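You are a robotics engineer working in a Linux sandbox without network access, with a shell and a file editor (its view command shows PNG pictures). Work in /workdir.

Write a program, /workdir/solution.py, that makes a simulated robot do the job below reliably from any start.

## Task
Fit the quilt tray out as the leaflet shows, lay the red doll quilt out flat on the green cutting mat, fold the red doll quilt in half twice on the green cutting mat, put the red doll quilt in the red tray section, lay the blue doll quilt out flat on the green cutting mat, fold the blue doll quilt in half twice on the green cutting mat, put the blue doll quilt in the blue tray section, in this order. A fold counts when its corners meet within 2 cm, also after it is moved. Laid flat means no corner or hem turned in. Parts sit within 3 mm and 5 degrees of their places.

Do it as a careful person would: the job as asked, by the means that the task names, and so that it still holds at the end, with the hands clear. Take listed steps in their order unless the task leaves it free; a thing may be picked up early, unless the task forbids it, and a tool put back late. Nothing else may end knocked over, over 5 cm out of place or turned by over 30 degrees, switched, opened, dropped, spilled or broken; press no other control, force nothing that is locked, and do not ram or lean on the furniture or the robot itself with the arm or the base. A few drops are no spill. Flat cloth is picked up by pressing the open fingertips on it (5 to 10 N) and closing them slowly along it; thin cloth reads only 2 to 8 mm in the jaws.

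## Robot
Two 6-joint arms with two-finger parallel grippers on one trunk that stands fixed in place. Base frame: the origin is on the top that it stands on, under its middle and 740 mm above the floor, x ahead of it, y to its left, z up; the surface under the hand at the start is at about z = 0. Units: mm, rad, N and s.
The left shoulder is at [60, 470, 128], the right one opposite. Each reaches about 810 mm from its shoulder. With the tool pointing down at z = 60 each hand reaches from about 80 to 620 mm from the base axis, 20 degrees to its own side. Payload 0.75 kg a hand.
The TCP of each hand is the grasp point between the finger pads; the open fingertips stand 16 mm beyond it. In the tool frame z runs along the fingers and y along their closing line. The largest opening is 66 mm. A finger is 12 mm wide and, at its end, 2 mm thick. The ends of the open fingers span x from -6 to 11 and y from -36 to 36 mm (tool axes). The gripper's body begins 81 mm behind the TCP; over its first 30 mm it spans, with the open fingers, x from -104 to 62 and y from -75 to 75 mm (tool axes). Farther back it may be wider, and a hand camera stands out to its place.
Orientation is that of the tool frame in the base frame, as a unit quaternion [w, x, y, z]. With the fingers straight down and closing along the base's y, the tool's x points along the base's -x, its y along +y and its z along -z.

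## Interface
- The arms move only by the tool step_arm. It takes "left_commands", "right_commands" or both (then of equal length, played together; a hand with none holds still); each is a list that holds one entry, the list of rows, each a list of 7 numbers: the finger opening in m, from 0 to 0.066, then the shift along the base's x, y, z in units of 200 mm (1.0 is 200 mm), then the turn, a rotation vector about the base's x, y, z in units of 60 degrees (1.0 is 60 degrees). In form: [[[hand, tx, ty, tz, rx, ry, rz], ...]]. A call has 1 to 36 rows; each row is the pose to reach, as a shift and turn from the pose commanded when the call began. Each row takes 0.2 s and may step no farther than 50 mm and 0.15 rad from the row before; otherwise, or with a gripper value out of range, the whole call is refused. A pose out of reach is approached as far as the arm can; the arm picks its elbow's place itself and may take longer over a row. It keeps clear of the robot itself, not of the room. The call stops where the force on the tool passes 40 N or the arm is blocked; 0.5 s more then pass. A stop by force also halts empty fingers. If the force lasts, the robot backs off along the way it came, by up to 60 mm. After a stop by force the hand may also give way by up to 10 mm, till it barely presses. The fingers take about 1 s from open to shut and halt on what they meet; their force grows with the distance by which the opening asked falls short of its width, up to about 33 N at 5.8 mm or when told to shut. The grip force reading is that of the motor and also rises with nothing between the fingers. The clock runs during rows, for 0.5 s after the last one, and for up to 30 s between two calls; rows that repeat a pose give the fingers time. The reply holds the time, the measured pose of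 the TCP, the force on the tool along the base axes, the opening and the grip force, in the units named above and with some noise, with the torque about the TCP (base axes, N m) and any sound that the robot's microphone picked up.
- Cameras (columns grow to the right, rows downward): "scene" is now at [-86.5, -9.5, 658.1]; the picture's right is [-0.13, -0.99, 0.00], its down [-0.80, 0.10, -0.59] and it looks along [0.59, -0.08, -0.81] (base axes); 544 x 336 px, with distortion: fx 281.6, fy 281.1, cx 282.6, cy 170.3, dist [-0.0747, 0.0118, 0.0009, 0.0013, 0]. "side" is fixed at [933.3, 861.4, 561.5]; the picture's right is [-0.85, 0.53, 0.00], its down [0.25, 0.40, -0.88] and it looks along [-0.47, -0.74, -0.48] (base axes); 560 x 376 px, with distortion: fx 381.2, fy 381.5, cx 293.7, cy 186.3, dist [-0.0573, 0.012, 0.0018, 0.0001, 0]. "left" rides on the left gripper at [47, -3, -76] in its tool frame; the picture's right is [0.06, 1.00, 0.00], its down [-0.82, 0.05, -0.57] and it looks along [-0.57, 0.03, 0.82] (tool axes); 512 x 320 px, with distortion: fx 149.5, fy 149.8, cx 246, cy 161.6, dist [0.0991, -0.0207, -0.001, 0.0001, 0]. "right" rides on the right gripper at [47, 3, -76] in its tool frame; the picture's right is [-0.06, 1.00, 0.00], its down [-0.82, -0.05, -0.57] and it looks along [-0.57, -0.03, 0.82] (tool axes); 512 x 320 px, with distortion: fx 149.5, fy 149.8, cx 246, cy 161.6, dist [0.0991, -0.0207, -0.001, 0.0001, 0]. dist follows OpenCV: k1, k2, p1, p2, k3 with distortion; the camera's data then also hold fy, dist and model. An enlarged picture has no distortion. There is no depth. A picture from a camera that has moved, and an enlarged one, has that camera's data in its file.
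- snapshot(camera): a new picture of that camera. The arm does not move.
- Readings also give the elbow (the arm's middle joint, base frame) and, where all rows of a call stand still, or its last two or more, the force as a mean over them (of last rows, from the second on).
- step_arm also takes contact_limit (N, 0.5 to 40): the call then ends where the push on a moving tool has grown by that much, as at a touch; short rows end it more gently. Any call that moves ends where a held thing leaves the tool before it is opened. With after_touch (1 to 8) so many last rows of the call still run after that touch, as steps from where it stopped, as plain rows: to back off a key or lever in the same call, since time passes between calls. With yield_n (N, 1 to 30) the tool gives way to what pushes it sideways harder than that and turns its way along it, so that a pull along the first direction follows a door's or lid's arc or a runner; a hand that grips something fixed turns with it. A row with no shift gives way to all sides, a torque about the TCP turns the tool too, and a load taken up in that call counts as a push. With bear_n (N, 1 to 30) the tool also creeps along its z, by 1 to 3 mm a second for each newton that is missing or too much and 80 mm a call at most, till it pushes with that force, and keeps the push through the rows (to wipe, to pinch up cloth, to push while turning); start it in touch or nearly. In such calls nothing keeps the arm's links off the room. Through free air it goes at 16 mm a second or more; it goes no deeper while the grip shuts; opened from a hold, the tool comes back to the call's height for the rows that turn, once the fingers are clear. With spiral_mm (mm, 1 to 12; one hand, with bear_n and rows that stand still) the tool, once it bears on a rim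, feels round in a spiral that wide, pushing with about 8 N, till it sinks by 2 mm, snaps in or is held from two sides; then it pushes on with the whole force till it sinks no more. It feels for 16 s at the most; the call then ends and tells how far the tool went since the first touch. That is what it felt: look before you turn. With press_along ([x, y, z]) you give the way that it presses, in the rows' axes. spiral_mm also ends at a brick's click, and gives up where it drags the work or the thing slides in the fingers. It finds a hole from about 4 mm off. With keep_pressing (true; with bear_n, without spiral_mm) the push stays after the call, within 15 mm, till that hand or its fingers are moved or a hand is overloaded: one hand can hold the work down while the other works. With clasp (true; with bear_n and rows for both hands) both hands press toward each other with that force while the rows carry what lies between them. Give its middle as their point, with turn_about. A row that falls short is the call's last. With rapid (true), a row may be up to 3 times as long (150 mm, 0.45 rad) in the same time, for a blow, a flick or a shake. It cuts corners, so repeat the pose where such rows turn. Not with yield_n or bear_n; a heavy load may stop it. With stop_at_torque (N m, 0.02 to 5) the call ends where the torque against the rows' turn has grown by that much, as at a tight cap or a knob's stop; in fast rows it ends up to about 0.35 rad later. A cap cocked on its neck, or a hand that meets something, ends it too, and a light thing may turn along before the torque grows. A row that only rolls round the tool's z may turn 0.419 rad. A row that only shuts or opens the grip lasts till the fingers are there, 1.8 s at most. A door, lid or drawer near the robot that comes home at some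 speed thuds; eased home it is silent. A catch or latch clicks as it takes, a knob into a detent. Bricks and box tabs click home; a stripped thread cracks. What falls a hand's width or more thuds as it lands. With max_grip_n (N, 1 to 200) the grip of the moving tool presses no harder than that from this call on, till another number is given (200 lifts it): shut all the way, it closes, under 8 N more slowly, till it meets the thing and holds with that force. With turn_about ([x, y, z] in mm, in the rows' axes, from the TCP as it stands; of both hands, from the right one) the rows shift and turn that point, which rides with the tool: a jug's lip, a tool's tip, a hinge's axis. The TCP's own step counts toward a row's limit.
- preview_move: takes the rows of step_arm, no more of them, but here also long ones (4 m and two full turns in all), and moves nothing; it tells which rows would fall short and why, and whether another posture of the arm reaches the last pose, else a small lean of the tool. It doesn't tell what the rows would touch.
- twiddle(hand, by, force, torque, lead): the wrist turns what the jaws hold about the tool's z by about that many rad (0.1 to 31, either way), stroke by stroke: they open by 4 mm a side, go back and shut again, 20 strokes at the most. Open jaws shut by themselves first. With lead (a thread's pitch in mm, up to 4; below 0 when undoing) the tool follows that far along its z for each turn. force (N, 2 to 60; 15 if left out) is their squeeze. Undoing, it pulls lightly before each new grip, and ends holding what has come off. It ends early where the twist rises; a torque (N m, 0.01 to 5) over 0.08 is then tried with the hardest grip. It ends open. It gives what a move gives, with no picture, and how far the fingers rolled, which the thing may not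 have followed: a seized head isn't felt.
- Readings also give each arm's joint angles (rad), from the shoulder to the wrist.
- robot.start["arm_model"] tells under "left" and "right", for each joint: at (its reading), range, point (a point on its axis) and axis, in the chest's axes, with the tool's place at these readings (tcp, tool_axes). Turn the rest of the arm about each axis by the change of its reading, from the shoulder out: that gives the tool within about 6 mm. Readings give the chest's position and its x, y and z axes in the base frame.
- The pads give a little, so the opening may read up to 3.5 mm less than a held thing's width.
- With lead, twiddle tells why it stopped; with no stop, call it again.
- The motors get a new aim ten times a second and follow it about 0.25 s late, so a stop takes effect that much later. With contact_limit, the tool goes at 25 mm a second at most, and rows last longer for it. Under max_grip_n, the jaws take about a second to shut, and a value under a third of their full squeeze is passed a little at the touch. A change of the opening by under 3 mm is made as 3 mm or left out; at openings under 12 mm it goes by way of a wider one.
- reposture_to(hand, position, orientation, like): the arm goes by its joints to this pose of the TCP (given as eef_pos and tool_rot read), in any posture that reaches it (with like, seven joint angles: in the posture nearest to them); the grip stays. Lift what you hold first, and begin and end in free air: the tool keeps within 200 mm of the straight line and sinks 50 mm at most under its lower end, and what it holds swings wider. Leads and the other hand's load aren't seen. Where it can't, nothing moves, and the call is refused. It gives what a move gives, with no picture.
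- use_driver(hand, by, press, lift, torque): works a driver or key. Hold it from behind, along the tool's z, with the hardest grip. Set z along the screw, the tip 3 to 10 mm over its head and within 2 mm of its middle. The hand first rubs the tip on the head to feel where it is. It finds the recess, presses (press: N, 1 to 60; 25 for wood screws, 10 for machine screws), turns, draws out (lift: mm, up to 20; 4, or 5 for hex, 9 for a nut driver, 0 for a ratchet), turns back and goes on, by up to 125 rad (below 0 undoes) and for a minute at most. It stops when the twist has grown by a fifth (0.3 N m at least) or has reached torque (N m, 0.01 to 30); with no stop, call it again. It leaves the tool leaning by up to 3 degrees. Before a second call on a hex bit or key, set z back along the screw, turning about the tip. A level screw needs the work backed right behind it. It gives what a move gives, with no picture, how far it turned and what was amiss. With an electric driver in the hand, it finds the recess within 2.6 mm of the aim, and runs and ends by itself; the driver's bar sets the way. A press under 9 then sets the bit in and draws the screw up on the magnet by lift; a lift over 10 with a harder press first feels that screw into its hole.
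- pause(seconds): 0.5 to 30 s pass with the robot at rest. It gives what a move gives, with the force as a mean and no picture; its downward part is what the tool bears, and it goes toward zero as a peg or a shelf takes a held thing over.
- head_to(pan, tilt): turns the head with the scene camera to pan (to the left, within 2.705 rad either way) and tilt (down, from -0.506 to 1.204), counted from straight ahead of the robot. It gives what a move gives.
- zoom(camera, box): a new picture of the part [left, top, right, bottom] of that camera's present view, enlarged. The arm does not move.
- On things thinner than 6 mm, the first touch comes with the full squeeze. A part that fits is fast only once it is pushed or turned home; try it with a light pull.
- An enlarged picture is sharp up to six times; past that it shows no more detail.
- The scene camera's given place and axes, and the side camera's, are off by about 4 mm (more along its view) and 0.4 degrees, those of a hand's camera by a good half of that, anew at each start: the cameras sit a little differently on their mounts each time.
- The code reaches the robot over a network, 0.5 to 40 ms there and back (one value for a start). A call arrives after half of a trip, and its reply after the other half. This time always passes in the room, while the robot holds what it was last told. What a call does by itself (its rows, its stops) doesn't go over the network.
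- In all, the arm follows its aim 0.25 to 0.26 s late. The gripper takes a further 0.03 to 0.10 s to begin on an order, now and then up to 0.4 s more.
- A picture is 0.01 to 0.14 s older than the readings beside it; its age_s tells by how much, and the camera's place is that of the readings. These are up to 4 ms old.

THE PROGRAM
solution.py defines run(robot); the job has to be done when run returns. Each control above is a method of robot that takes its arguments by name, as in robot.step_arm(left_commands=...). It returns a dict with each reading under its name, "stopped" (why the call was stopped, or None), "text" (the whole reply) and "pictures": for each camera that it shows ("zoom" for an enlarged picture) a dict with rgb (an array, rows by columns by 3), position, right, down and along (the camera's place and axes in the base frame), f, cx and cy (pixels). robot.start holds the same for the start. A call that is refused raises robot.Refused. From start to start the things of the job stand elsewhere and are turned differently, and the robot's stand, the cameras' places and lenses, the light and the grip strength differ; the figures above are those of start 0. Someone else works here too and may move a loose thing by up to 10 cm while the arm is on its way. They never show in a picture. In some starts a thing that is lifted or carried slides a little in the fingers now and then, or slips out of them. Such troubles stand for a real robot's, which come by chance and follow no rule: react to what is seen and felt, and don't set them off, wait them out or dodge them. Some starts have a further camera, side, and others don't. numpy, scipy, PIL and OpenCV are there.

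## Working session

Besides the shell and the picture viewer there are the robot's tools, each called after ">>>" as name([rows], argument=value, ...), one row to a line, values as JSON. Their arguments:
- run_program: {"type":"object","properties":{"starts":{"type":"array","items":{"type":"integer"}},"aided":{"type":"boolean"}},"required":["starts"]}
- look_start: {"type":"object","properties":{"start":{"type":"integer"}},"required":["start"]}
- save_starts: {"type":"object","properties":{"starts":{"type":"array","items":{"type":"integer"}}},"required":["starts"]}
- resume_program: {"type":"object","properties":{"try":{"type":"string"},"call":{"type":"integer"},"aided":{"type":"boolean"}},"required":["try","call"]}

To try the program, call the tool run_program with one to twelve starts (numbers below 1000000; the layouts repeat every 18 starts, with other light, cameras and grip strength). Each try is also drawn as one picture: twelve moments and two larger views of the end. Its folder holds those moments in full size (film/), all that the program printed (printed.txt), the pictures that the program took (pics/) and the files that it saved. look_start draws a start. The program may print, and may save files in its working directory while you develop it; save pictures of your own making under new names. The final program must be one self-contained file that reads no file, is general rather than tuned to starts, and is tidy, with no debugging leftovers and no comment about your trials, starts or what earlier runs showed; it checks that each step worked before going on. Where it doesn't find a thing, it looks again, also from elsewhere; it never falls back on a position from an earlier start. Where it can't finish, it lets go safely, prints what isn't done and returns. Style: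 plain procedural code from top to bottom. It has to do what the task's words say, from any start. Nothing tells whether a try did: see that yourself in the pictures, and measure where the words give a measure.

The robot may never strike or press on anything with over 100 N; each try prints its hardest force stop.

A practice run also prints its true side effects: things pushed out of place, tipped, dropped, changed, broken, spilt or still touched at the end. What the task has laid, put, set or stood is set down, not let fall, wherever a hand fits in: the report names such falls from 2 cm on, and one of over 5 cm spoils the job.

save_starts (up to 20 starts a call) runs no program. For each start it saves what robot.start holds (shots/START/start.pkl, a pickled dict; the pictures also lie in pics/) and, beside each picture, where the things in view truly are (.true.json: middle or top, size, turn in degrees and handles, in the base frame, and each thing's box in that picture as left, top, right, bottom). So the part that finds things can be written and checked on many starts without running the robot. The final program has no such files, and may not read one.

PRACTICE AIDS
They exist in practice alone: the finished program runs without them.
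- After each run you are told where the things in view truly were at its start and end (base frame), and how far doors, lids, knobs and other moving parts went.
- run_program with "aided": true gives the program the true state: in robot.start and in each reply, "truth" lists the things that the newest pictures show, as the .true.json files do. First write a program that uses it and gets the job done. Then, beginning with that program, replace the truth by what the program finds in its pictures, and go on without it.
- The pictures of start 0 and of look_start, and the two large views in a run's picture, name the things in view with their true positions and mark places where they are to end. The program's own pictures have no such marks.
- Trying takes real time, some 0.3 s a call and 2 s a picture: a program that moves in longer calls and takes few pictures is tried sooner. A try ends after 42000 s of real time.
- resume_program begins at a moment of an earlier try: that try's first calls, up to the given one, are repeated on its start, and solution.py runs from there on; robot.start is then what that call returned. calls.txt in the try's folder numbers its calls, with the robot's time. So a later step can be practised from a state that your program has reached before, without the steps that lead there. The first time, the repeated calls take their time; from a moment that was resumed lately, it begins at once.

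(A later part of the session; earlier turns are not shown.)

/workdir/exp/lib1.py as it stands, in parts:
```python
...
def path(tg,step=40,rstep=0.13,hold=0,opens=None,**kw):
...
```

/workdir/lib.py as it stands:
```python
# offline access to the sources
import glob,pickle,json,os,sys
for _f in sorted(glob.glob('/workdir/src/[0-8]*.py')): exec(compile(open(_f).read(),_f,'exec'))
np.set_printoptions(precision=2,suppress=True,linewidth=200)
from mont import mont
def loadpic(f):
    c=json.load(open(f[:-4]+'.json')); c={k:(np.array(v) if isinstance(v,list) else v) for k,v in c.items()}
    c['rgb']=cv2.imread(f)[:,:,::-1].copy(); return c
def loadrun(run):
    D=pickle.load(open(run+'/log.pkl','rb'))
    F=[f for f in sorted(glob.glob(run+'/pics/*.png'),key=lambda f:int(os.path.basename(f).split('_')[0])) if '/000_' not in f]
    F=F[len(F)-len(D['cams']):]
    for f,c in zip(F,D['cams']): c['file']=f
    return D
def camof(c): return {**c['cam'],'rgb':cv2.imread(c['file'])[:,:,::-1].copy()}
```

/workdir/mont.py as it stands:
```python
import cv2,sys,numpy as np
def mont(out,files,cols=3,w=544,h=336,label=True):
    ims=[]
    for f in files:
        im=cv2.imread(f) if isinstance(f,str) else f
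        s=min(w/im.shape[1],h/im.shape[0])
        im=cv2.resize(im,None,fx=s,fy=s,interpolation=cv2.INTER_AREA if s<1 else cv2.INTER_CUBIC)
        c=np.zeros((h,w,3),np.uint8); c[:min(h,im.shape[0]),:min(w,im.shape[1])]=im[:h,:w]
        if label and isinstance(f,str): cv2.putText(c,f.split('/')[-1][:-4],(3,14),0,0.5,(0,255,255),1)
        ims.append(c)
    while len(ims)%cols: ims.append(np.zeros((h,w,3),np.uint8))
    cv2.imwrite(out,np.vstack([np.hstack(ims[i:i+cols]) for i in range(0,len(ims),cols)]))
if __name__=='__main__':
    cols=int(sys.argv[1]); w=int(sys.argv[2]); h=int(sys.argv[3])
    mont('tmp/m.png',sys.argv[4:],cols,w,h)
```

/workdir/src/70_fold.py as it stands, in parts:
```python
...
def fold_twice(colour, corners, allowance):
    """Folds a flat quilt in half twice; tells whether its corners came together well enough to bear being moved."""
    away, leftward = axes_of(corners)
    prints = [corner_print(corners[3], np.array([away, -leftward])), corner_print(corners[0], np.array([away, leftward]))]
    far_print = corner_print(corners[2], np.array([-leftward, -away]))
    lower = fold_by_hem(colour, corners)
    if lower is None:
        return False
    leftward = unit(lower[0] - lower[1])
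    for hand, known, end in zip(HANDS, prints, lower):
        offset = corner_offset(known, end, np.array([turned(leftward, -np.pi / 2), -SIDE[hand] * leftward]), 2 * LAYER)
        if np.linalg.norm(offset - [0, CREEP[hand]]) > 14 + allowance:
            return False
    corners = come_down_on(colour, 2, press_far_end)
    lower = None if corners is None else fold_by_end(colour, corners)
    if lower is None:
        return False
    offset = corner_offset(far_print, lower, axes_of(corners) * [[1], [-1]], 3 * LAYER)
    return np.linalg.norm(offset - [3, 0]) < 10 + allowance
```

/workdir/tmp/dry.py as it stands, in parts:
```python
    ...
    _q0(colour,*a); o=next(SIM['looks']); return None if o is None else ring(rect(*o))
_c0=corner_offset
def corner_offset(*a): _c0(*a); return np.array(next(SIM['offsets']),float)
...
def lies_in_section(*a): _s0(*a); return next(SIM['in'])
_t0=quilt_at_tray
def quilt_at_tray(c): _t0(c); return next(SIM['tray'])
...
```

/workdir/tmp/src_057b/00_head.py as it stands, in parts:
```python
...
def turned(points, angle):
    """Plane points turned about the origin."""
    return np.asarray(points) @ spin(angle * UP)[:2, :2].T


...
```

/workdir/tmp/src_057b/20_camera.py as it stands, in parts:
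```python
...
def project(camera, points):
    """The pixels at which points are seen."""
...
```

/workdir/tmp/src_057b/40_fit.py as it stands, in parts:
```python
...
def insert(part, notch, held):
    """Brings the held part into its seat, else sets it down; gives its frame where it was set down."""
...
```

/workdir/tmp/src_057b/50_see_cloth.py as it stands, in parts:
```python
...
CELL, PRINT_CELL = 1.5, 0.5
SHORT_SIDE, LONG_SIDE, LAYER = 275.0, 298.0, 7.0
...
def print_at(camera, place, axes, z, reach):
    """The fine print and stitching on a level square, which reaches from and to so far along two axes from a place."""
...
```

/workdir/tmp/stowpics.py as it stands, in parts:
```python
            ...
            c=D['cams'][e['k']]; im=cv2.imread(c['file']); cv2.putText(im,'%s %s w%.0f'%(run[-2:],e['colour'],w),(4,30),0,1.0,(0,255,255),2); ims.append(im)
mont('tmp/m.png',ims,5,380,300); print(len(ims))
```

```bash
cd /workdir && python3 - <<'EOF'
import sys; sys.path.insert(0,'.')
from lib import *
ims=[]
for run in ('058_start57',):
    D=loadrun('runs/'+run); ev=D['state']['events']
    n=0
    for e in ev:
        if e['kind']=='corner_print' and n<2: n+=1; im=cv2.imread(D['cams'][e['k']]['file']); cv2.putText(im,'print',(4,30),0,1.0,(0,255,255),2); ims.append(im)
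        if e['kind']=='corner_offset' and len(ims)<6: im=cv2.imread(D['cams'][e['k']]['file']); cv2.putText(im,str(np.round(e['r'])),(4,30),0,1.0,(0,255,255),2); ims.append(im)
D=loadrun('runs/058_start53')
for e in D['state']['events']:
    if e['kind']=='quilt_at_tray':
        c=D['cams'][e['k']]; im=cv2.imread(c['file']); p=project(camof(c),e['r'][None])[0].astype(int); cv2.circle(im,tuple(int(v) for v in p),8,(255,0,255),2); ims.append(im)
mont('tmp/m.png',ims,3,600,400)
EOF
sed -n '/FORCED DROP/,/^\[341 /p' runs/058_start53/log.txt | grep -E "move|hold" | cut -c1-190 | head -24
```

```text
[306 537s]   hold right {} (283.2 -291.4 175.1 | 0.3 -0.6 28.6) F [-1.2, -0.3, 1.5] gap 45.6 0.0 
[307 539s]   move right (283.9 -320.1 227.8 | 0.3 -0.6 28.6) err (-0.8 0.4 0.2 | 0.8 0.3 0.1) F [1.1, 0.0, -4.6] gap 45.6 
[308 542s]   move right (250.0 -490.0 200.0 | 0.0 0.0 0.0) err (-0.6 -0.2 0.6 | 0.3 -0.4 0.3) F [-3.2, 0.5, -4.2] gap 45.6 
[309 542s]     fit r229 q 0.64 [382.9 -413.5 -0.0 | yaw 0.3 tilt -0.0 0.0] moved (0.0 0.3 -0.0 | 0.0 0.0 0.0)
[309 542s]     fit r229 q 0.45 [382.9 -421.4 -0.0 | yaw 0.3 tilt -0.0 0.0] moved (0.0 -0.7 -0.0 | 0.0 0.0 0.1)
[309 542s]     fit r229 q 0.50 [382.9 -405.5 -0.0 | yaw 0.2 tilt -0.0 0.0] moved (0.0 1.3 -0.0 | 0.0 0.0 -0.0)
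[309 542s]     fit r229 q 0.55 [375.2 -413.5 -0.0 | yaw 0.3 tilt 0.0 -0.0] moved (-0.7 0.2 -0.0 | -0.0 -0.0 0.1)
[309 542s]     fit r229 q 0.35 [375.2 -421.5 -0.0 | yaw 0.3 tilt -0.0 0.0] moved (-0.7 -0.7 -0.0 | 0.0 0.0 0.0)
[309 542s]     fit r229 q 0.42 [375.1 -405.5 -0.0 | yaw 0.2 tilt -0.0 -0.0] moved (-0.8 1.3 -0.0 | -0.0 0.0 0.0)
[309 542s]     fit r229 q 0.55 [390.6 -413.5 -0.0 | yaw 0.3 tilt 0.0 0.0] moved (0.7 0.2 -0.0 | 0.0 -0.0 0.1)
[309 542s]     fit r229 q 0.35 [390.7 -421.4 -0.0 | yaw 0.3 tilt 0.0 0.0] moved (0.8 -0.7 -0.0 | 0.0 -0.0 0.1)
[309 542s]     fit r229 q 0.41 [390.5 -405.4 0.0 | yaw 0.3 tilt 0.0 -0.0] moved (0.7 1.4 0.0 | -0.0 -0.0 0.0)
[311 544s]   move right (298.7 -359.9 90.0 | 24.8 0.0 0.0) err (-1.5 -1.6 1.2 | 0.0 0.0 -0.1) F [1.1, 1.2, 2.8] gap 48.7 
[312 545s]   move right (298.7 -359.9 64.0 | 24.8 0.0 0.0) err (0.5 -0.2 -0.1 | -0.1 -0.0 0.2) F [0.8, 0.6, 4.1] gap 48.7 
[313 547s]   hold right {'bear_n': 6.0, 'press_along': [0, 0, -1]} (299.9 -359.6 48.3 | 24.5 -0.0 0.2) F [1.4, 0.0, 3.7] gap 48.7 0.0 
[314 552s]   hold right {'bear_n': 6.0, 'press_along': [0, 0, -1]} (300.3 -362.7 22.3 | 24.1 0.1 0.2) F [0.5, -2.3, 8.8] gap 48.0 0.0 
[316 559s]   move right (298.5 -360.6 390.0 | 24.2 0.0 0.0) err (6.3 2.7 -8.4 | 0.5 0.2 -0.2) F [-6.0, -2.4, -8.9] gap 0.0 out of reach
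[317 561s]   hold right {} (304.8 -357.8 381.7 | 24.7 0.2 -0.1) F [1.1, 1.2, 1.2] gap 66.0 0.0 
[318 563s]   move right (250.0 -490.0 200.0 | 0.0 0.0 0.0) err (-1.8 -5.4 7.5 | 0.1 1.1 -0.2) F [5.2, 0.1, 3.2] gap 66.0 
[319 563s]     fit r229 q 0.64 [382.9 -413.5 -0.0 | yaw 0.3 tilt -0.0 0.0] moved (-0.0 -0.0 -0.0 | 0.0 0.0 0.0)
[319 563s]     fit r229 q 0.45 [382.9 -421.4 -0.0 | yaw 0.3 tilt -0.0 0.0] moved (-0.0 -0.9 -0.0 | 0.0 0.0 0.0)
[319 563s]     fit r229 q 0.50 [382.9 -405.5 -0.0 | yaw 0.2 tilt -0.0 0.0] moved (-0.0 1.0 -0.0 | 0.0 0.0 -0.0)
[319 563s]     fit r229 q 0.56 [375.2 -413.5 -0.0 | yaw 0.3 tilt -0.0 -0.0] moved (-0.8 -0.0 -0.0 | -0.0 0.0 0.0)
[319 563s]     fit r229 q 0.36 [375.2 -421.5 -0.0 | yaw 0.2 tilt -0.0 0.0] moved (-0.8 -1.0 -0.0 | 0.0 0.0 -0.0)
```

View /workdir/tmp/m.png

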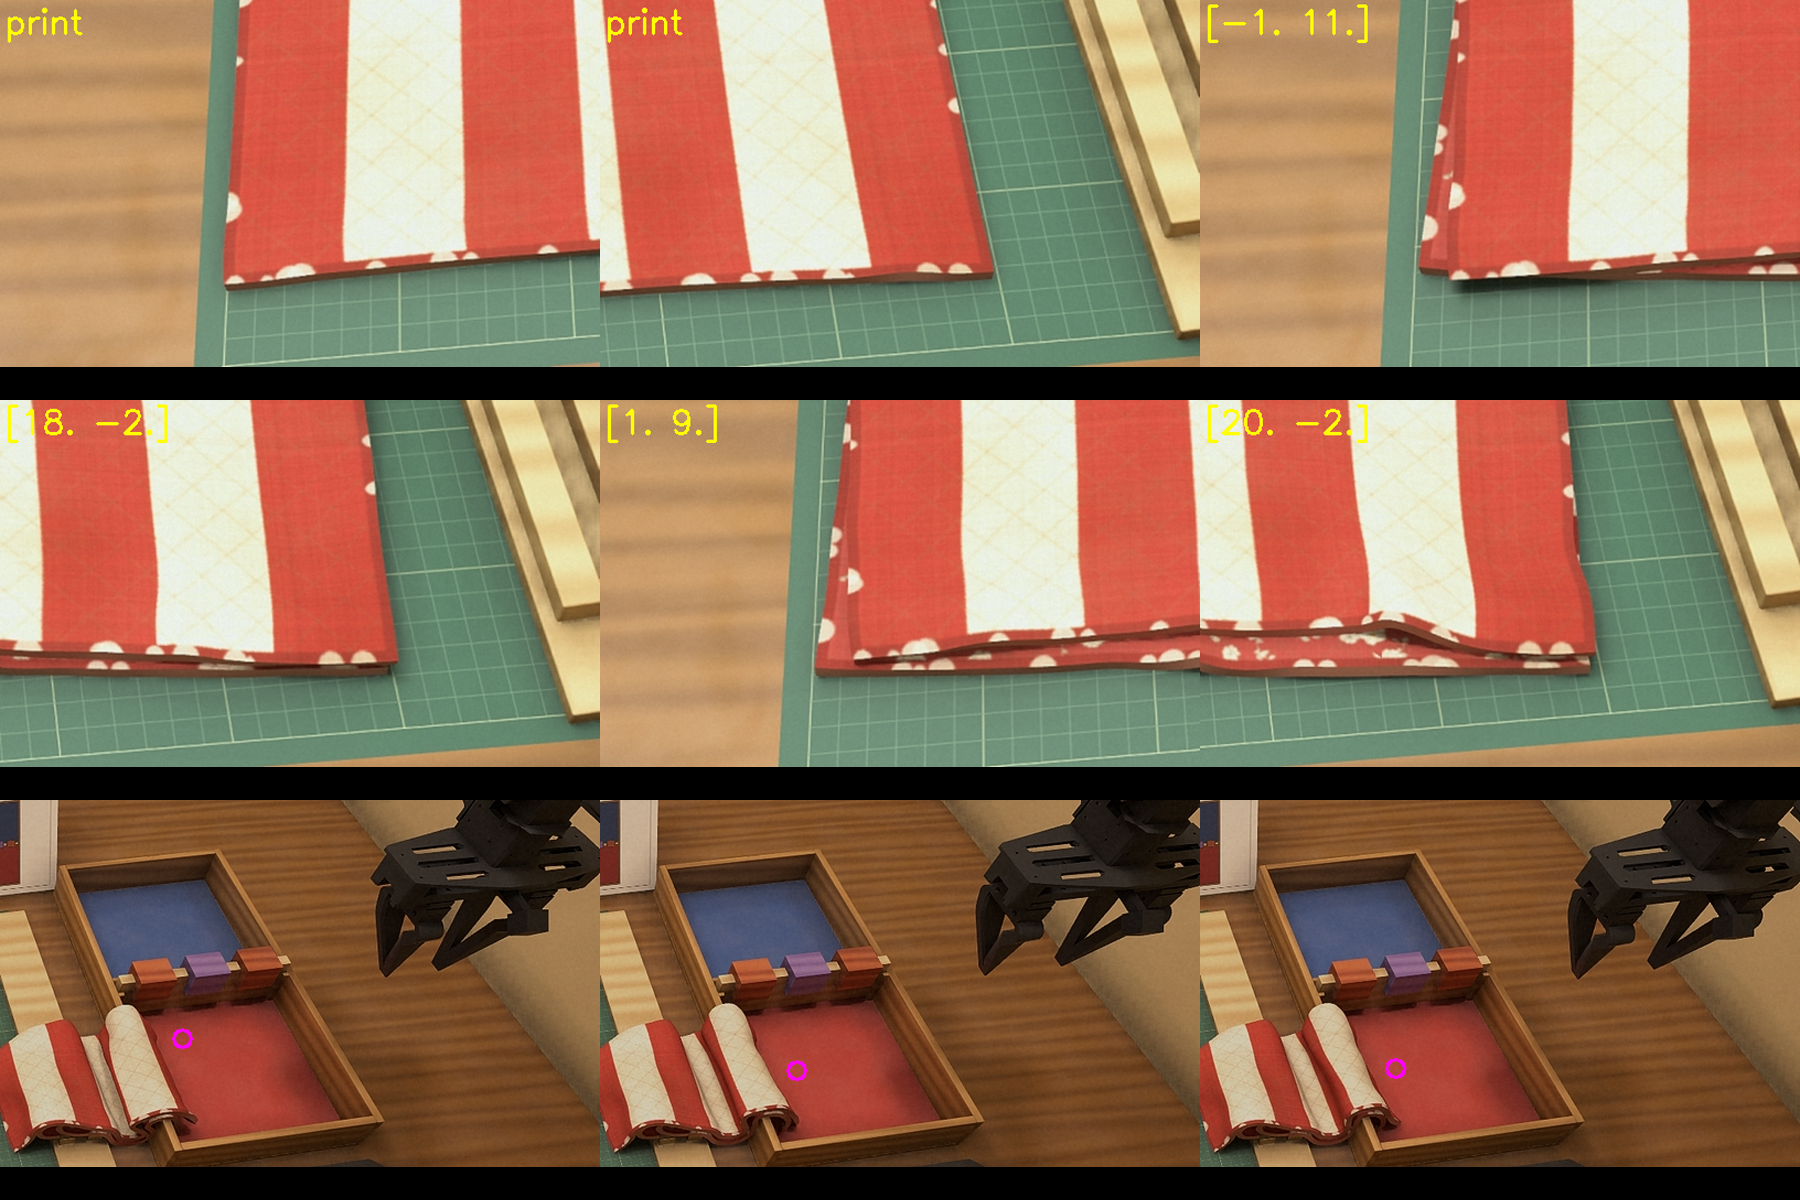

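```bash
cd /workdir && cat > tmp/an_print.py <<'EOF'
import sys; sys.path.insert(0,'.')
from lib import *
import lib
S=[]
for run in sorted(glob.glob('runs/05[68]_start*')):
    try: D=loadrun(run)
    except Exception as e: continue
    pr=[];n=0
    for e in D['state'].get('events',[]):
        if e['kind']=='lay_flat': pr=[];n=0
        if e['kind']=='corner_print': pr.append(e)
        if e['kind']=='corner_offset' and e['C'] is not None and n<len(pr):
            p=pr[n]; n+=1; corner,hems=p['args']; lower,h2,z=e['args']
            i=np.argmin(np.linalg.norm(p['C'][:,:2]-corner,axis=1)); bias=corner-p['C'][i,:2]
            true=h2@(e['C'][i,:2]-lower)+hems@bias
            S.append(dict(tag=run[5:]+e['colour'][0]+str(n),a=camof(D['cams'][p['k']]),corner=corner,hems=hems,b=camof(D['cams'][e['k']]),lower=lower,h2=h2,z=z,true=true,tz=e['C'][i,2],old=e['r']))
print(len(S))
def find(s,patch,mask=None):
    known=print_at(s['a'],s['corner'],s['hems'],LAYER,patch); best=(-1,None); margin=28; maps=[]
    for turn in np.linspace(-0.2,0.2,17):
        around=print_at(s['b'],s['lower'],turned(s['h2'],turn),s['z'],np.add(patch,(-margin,margin)))
        m=cv2.matchTemplate(around,known,cv2.TM_CCOEFF_NORMED); maps.append(m)
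        if m.max()>best[0]:
            sh=np.array(np.unravel_index(m.argmax(),m.shape))*PRINT_CELL-margin; best=(m.max(),s['h2']@(sh@turned(s['h2'],turn)),np.unravel_index(m.argmax(),m.shape))
    M=np.max(maps,0); u,v=np.indices(M.shape); second=M[np.hypot(u-best[2][0],v-best[2][1])>16].max()
    return best[0],best[1],second
if __name__=='__main__':
  for patch in ((2,62),(2,44),(1,44),(0,44),(0,40),(0,62),(1,36),(-1,44)):
    R=[find(s,patch) for s in S]; ok=[np.abs(s['true']).max()<24 for s in S]
    E=np.array([np.linalg.norm(r[1]-s['true']) for r,s in zip(R,S)]); Q=np.array([r[0] for r in R]); M=np.array([r[0]-r[2] for r in R]); ok=np.array(ok)
    print(patch,'median err %.1f'%np.median(E[ok]),'q10 %.2f'%np.percentile(Q[ok&(E<7)],5),'margin5 %.2f'%np.percentile(M[ok&(E<7)],5),'bad',[(S[i]['tag'],round(E[i]),round(Q[i],2)) for i in np.flatnonzero(ok&((E>7)|(Q<0.3)))],'far',[(round(Q[i],2),R[i][1].round().tolist()) for i in np.flatnonzero(~ok)])
EOF
python3 tmp/an_print.py
```

```text
81
(2, 62) median err 1.7 q10 0.41 margin5 0.05 bad [('058_start57r2', 16, np.float32(0.83)), ('058_start57r2', 18, np.float32(0.75))] far [(np.float32(0.31), [-1.0, 19.0]), (np.float32(0.29), [1.0, 17.0]), (np.float32(0.66), [28.0, -2.0]), (np.float32(0.27), [-1.0, -2.0])]
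(2, 44) median err 1.7 q10 0.41 margin5 0.07 bad [('058_start57r2', 16, np.float32(0.45))] far [(np.float32(0.32), [9.0, 14.0]), (np.float32(0.25), [19.0, 9.0]), (np.float32(0.64), [28.0, -2.0]), (np.float32(0.27), [12.0, -3.0])]
(1, 44) median err 1.7 q10 0.38 margin5 0.06 bad [('058_start53r1', 24, np.float32(0.5)), ('058_start57r1', 25, np.float32(0.54))] far [(np.float32(0.29), [8.0, 15.0]), (np.float32(0.26), [21.0, 8.0]), (np.float32(0.62), [23.0, -3.0]), (np.float32(0.28), [12.0, -4.0])]
(0, 44) median err 1.7 q10 0.38 margin5 0.07 bad [('056_start50r3', 14, np.float32(0.4)), ('058_start53r1', 24, np.float32(0.48)), ('058_start57r1', 25, np.float32(0.55))] far [(np.float32(0.26), [8.0, 16.0]), (np.float32(0.27), [23.0, 7.0]), (np.float32(0.59), [24.0, -3.0]), (np.float32(0.29), [12.0, -3.0])]
(0, 40) median err 1.6 q10 0.40 margin5 0.08 bad [('056_start50r3', 7, np.float32(0.45)), ('056_start58b3', 12, np.float32(0.35)), ('058_start53r1', 24, np.float32(0.46))] far [(np.float32(0.26), [8.0, 16.0]), (np.float32(0.3), [22.0, 8.0]), (np.float32(0.45), [23.0, -6.0]), (np.float32(0.31), [-25.0, -3.0])]
(0, 62) median err 1.9 q10 0.39 margin5 0.06 bad [('056_start50r3', 15, np.float32(0.45)), ('056_start55r3', 13, np.float32(0.31)), ('058_start49r3', 14, np.float32(0.41))] far [(np.float32(0.31), [1.0, 18.0]), (np.float32(0.27), [3.0, 10.0]), (np.float32(0.55), [24.0, -2.0]), (np.float32(0.27), [13.0, -5.0])]
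(1, 36) median err 1.6 q10 0.42 margin5 0.07 bad [] far [(np.float32(0.3), [-27.0, -1.0]), (np.float32(0.3), [-3.0, 0.0]), (np.float32(0.31), [23.0, -7.0]), (np.float32(0.32), [-25.0, -3.0])]
(-1, 44) median err 1.6 q10 0.39 margin5 0.06 bad [('056_start50r3', 15, np.float32(0.38)), ('056_start55r3', 13, np.float32(0.36)), ('056_start58b3', 16, np.float32(0.34)), ('058_start53r1', 25, np.float32(0.46)), ('058_start57r1', 25, np.float32(0.53))] far [(np.float32(0.25), [18.0, 8.0]), (np.float32(0.28), [-4.0, 2.0]), (np.float32(0.54), [23.0, -3.0]), (np.float32(0.29), [12.0, -4.0])]
```

```bash
cd /workdir && ls && wc -l src/*.py && cat build.sh && cat src/00_head.py src/10_arm.py
```

```text
an1.py
an2.py
an3.py
an4.py
an5.py
an6.py
an7.py
an8.py
an9.py
build.sh
cam.py
cols.py
cols2.py
dims.py
exp
fric.py
fric2.py
fric3.py
ik.py
kin.py
lag.py
lib.py
lu.py
maps.py
matfit.py
mk.sh
mkresume.py
mock.py
mont.py
pics
runs
shots
show.py
shows.py
solution.py
src
stages.py
start0
summ.py
tfit.py
tfit2.py
tips.py
tmp
var.sh
   78 src/00_head.py
  210 src/10_arm.py
  274 src/20_camera.py
  219 src/30_shapes.py
  317 src/40_fit.py
  179 src/50_see_cloth.py
  364 src/60_flatten.py
  178 src/70_fold.py
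   98 src/80_stow.py
   36 src/90_main.py
 1953 total
#!/bin/bash
# build.sh expN  -> dev build ; build.sh expN r -> resume build ; build.sh -> final build
cd /workdir
if [ -z "$1" ]; then cat src/*.py > solution.py; elif [ -z "$2" ]; then cat src/*.py exp/dev.py exp/devc.py exp/$1.py > solution.py; else cat src/*.py exp/dev.py exp/resume_state.py exp/devc.py exp/$1.py > solution.py; fi
python3 -c "import ast;ast.parse(open('solution.py').read())" && wc -l solution.py
"""Fits out the quilt tray, then flattens, folds and stows the two doll quilts.

Lengths are in mm and angles in rad. A hand's pose is the six numbers
(x, y, z of the fingertips, yaw, lean toward x, lean toward y). At yaw 0 the
fingers close along y and the hand's camera looks ahead, along x.
"""
import re

import cv2
import numpy as np
from scipy import ndimage
from scipy.spatial.transform import Rotation

HANDS = ("left", "right")
SIDE = {"left": 1.0, "right": -1.0}
SHOULDER = {hand: np.array([60.0, 470.0 * SIDE[hand], 128.0]) for hand in HANDS}
PARK = {hand: np.array([250.0, 490.0 * SIDE[hand], 200.0, 0, 0, 0]) for hand in HANDS}
UPPER_ARM, FOREARM, WRIST_TO_TIP, TCP_TO_TIP = 306.0, 300.0, 216.0, 16.0
WRIST_REACH, FULL_REACH = 572.0, 590.0
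JOINT_PLAY = np.array([1.8, 12.0, 6.0, 3.0, 2.5, 2.0]) / 1000
RUN_UP = np.array([18.0, 45.0, 40.0, 28.0, 28.0, 28.0]) / 1000
FINGERS_DOWN = np.diag([-1.0, 1.0, -1.0])
UP, DOWN = np.array([0.0, 0.0, 1.0]), [0, 0, -1]
WIDE_OPEN, THINNEST, FINGER_MIDDLE = 66.0, 0.8, 4.0

MAT_HALF, MAT_GRID = 190.0, 60.0
FLOOR, HOLDER_TOP, NOTCH, GROOVE = 6.0, 8.0, 44.0, 12.0
# Tones against the mat's, and their spread.
COLOURS = {"cedar": ((0.5, 0.78, -0.12), (0.13, 0.3, 0.3)), "lavender": ((0.83, 0, -0.08), (0.2, 0.2, 0.4)),
           "pale": ((0.2, 0.3, 0.25), (0.18, 0.3, 0.25)), "red": ((1.0, 0.95, -0.52), (0.2, 0.25, 0.5)),
           "blue": ((0.53, -0.39, -0.3), (0.15, 0.2, 0.5))}

state = {}


class Unfinished(Exception):
    """A step could not be completed."""


# ---------------------------------------------------------------- geometry

def unit(vector):
    return vector / max(np.linalg.norm(vector), 1e-9)


def heading(angle):
    return np.array([np.cos(angle), np.sin(angle)])


def bearing(vector):
    return np.arctan2(vector[1], vector[0])


def wrap(angle, period=2 * np.pi):
    return (angle + period / 2) % period - period / 2


def spin(rotation_vector):
    return Rotation.from_rotvec(rotation_vector).as_matrix()


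def spin_between(before, after):
    return Rotation.from_matrix(after @ before.T).as_rotvec()


def turned(points, angle):
    """Plane points turned about the origin."""
    return np.asarray(points) @ spin(angle * UP)[:2, :2].T


def at_height(points, z):
    points = np.asarray(points, float)[..., :2]
    return np.concatenate([points, np.broadcast_to(z, points.shape[:-1])[..., None]], -1)


def raised(pose, by):
    return pose + np.array([0, 0, by, 0, 0, 0])


# ---------------------------------------------------------------- arms

def call(name, **arguments):
    reply = getattr(state["robot"], name)(**arguments)
    state["readings"].update(reply)
    if not reply["stopped"] and "out of reach" in reply["text"]:
        return {**reply, "stopped": "out of reach"}
    return reply


def tool_axes(pose):
    return spin([pose[5], -pose[4], 0]) @ spin(pose[3] * UP) @ FINGERS_DOWN


def outward(hand, point):
    """The bearing of a point as seen from the hand's shoulder."""
    return bearing(point[:2] - SHOULDER[hand][:2])


def pose_of(hand, tip, axes):
    lean = unit(axes[:2, 2]) * np.arccos(np.clip(-axes[2, 2], -1, 1))
    upright = spin([-lean[1], lean[0], 0]) @ axes @ FINGERS_DOWN
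    middle = outward(hand, tip)
    return np.r_[tip, middle + wrap(bearing(upright[:, 0]) - middle), lean]


def wrist_distance(hand, pose):
    return np.linalg.norm(pose[:3] - WRIST_TO_TIP * tool_axes(pose)[:, 2] - SHOULDER[hand])


def reaching(hand, point, yaw, least_lean=0.0, level=False, reach=WRIST_REACH):
    """The pose at a point that leans outward no more than the reach needs.

    With level, it leans only so that both fingertips stay equally high.
    """
    away = heading(outward(hand, point))
    if level:
        away = heading(yaw) * np.sign(heading(yaw) @ away)
    for lean in np.arange(least_lean, 1.45, 0.02):
        pose = np.r_[point, yaw, away * lean]
        if wrist_distance(hand, pose) < reach:
            break
    return pose


def jacobian(hand, tip, axes):
    """How the fingertips shift and turn with each of the six joints."""
    shoulder = SHOULDER[hand]
    wrist = tip - WRIST_TO_TIP * axes[:, 2]
    line = unit(wrist - shoulder)
    length = np.clip(np.linalg.norm(wrist - shoulder), 100, 600)
    across = unit(np.cross(UP, line))
    part = (length ** 2 + UPPER_ARM ** 2 - FOREARM ** 2) / (2 * length)
    elbow = shoulder + line * part + np.cross(line, across) * np.sqrt(UPPER_ARM ** 2 - part ** 2)
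    fore = unit(wrist - elbow)
    joints = np.array([UP, across, across, fore, unit(np.cross(fore, axes[:, 2])), axes[:, 2]])
    pivots = np.array([shoulder, shoulder, elbow, wrist, wrist, tip])
    return np.vstack([np.cross(joints, tip - pivots).T, joints.T])


def error_terms(hand, tip, axes):
    """The pose error per unit of each joint, tool and base offset."""
    none, eye = np.zeros((3, 3)), np.eye(3)
    lever = np.cross(eye, tip - SHOULDER[hand]).T
    return np.hstack([0.03 * jacobian(hand, tip, axes),
                      np.block([[3 * axes, none], [none, 0.005 * axes]]),
                      np.block([[6 * eye, 0.012 * lever], [none, 0.012 * eye]])])


def pose_error(hand, tip, axes):
    return error_terms(hand, tip, axes) @ state["offsets"][hand] + np.r_[axes @ state["fingers"][hand], 0, 0, 0]


def read_tool(hand):
    """The fingertips' place and the tool's axes as the motors read them."""
    w, x, y, z = state["readings"][hand + "_tool_rot"]
    axes = Rotation.from_quat([x, y, z, w]).as_matrix()
    return np.array(state["readings"][hand + "_eef_pos"]) + TCP_TO_TIP * axes[:, 2], axes


def true_tool(hand):
    tip, axes = read_tool(hand)
    error = pose_error(hand, tip, axes)
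    return tip + error[:3], spin(error[3:]) @ axes


def where(hand):
    return pose_of(hand, *true_tool(hand))


def as_read(hand, pose):
    """What the motors will read when the hand truly is at a pose."""
    tip, axes = pose[:3], tool_axes(pose)
    for _ in range(2):
        error = pose_error(hand, tip, axes)
        tip, axes = pose[:3] - error[:3], spin(-error[3:]) @ tool_axes(pose)
    return tip, axes


def gap(hand):
    return state["readings"][hand + "_finger_gap"]


def joint_turns(joints, shift):
    weight = np.array([1, 1, 1, 200, 200, 200.0])
    return np.linalg.lstsq(joints * weight[:, None], shift * weight, rcond=1e-2)[0]


def rows_along(hand, poses, run_up=None):
    """The step_arm rows through poses, the first of which is the present one.

    A joint that changes direction is sent farther by its play. With run_up
    (a distance per pose), all joints come to the last pose the way they sink.
    """
    slack, sent, before = state["slack"][hand], [], None
    for index, pose in enumerate(poses):
        tip, axes = as_read(hand, pose)
        joints, back = jacobian(hand, tip, axes), 0.0
        if before and run_up:
            slack = np.where(joint_turns(joints, np.r_[-UP, 0, 0, 0]) < -3e-4, -1.0, 1.0)
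            back = run_up[index] * RUN_UP
        elif before:
            turns = joint_turns(joints, np.r_[tip - before[0], spin_between(before[1], axes)])
            slack = np.clip(slack + np.clip(turns / 4e-4, -1, 1), -1, 1)
        before = tip, axes
        extra = joints @ ((JOINT_PLAY - back) * slack)
        axes = spin(extra[3:]) @ axes
        sent.append((tip + extra[:3] - TCP_TO_TIP * axes[:, 2], axes))
    state["slack"][hand] = slack
    return [np.r_[state["opening"][hand] / 1000, (tcp - sent[0][0]) / 200,
                  spin_between(sent[0][1], axes) / (np.pi / 3)].tolist() for tcp, axes in sent[1:]]


def within_reach(hand, pose):
    """A pose, leaned farther outward if the arm is too short for it."""
    for _ in range(80):
        if wrist_distance(hand, pose) < FULL_REACH or np.hypot(*pose[4:]) > 1.55:
            break
        pose = pose + np.r_[0, 0, 0, 0, 0.02 * heading(outward(hand, pose))]
    return pose


def move(ways, step=34.0, rest=0, **options):
    """Moves hands together, each through its pose or poses; tells why it was stopped, if it was."""
    ways = {hand: np.vstack([where(hand), [within_reach(hand, pose) for pose in np.atleast_2d(way)]])
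            for hand, way in ways.items()}
    legs = np.array([np.diff(way, axis=0) for way in ways.values()])
    length = np.linalg.norm(legs[..., :3], axis=2) / step
    turn = (abs(legs[..., 3]) + np.linalg.norm(legs[..., 4:], axis=2)) / 0.11
    marks = np.r_[0, np.cumsum(np.maximum(length, turn).max(0) + 1e-6)]
    times = np.linspace(0, marks[-1], max(2, int(np.ceil(marks[-1]))) + 1)
    times = np.r_[times, [marks[-1]] * rest]
    poses = {hand: np.array([np.interp(times, marks, column) for column in way.T]).T
             for hand, way in ways.items()}
    for first in range(0, len(times) - 1, 36):
        commands = {hand + "_commands": [rows_along(hand, poses[hand][first:first + 37])] for hand in ways}
        stopped = call("step_arm", **commands, **options)["stopped"]
        if stopped and "left the tool" in stopped and any(gap(hand) > THINNEST for hand in ways):
            row = first + int(re.search(r"\d+", stopped).group())
            ahead = {hand: way[min(np.searchsorted(marks, times[row]), len(way) - 1):] for hand, way in ways.items()}
            return move(ahead, step, rest, **options)
        if stopped:
            return stopped
    return None


def miss(hand, goal):
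    """How far a hand is from a pose; height and turns count for less."""
    return np.linalg.norm((where(hand) - goal) * [1, 1, 0.3, 40, 40, 40])


def settle(goals, within=0.6, tries=3):
    """Brings hands in free air exactly to poses: they back off upward and creep in."""
    run_up = [0, 0.2, 0.6, 1, 1, 0.7, 0.45, 0.28, 0.16, 0.08, 0.03, 0]
    far = {hand: goal for hand, goal in goals.items() if miss(hand, goal) > 8}
    if far:
        move(far)
    for _ in range(tries):
        commands = {}
        for hand, goal in goals.items():
            poses = [*np.linspace(where(hand), goal, 4), *[goal] * 8]
            commands[hand + "_commands"] = [rows_along(hand, poses, run_up)]
        call("step_arm", **commands)
        goals = {hand: goal for hand, goal in goals.items() if miss(hand, goal) > within}
        if not goals:
            return


def hold_still(hands, rows=1, **options):
    commands = {hand + "_commands": [[[state["opening"][hand] / 1000] + [0.0] * 6] * rows] for hand in hands}
    return call("step_arm", **commands, **options)["stopped"]


def grip(hands, opening, **options):
    for hand in hands:
        state["opening"][hand] = opening
    return hold_still(hands, **options)


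def park(hands=HANDS):
    """Takes hands up and out to the sides, clear of the work and of the scene camera's view."""
    ways = {}
    for hand in hands:
        now = where(hand)
        if np.linalg.norm(now[:3] - PARK[hand][:3]) > 40:
            ways[hand] = [reaching(hand, at_height(now, max(now[2], 130)), now[3], np.hypot(*now[4:])), PARK[hand]]
    if ways:
        move(ways)
```

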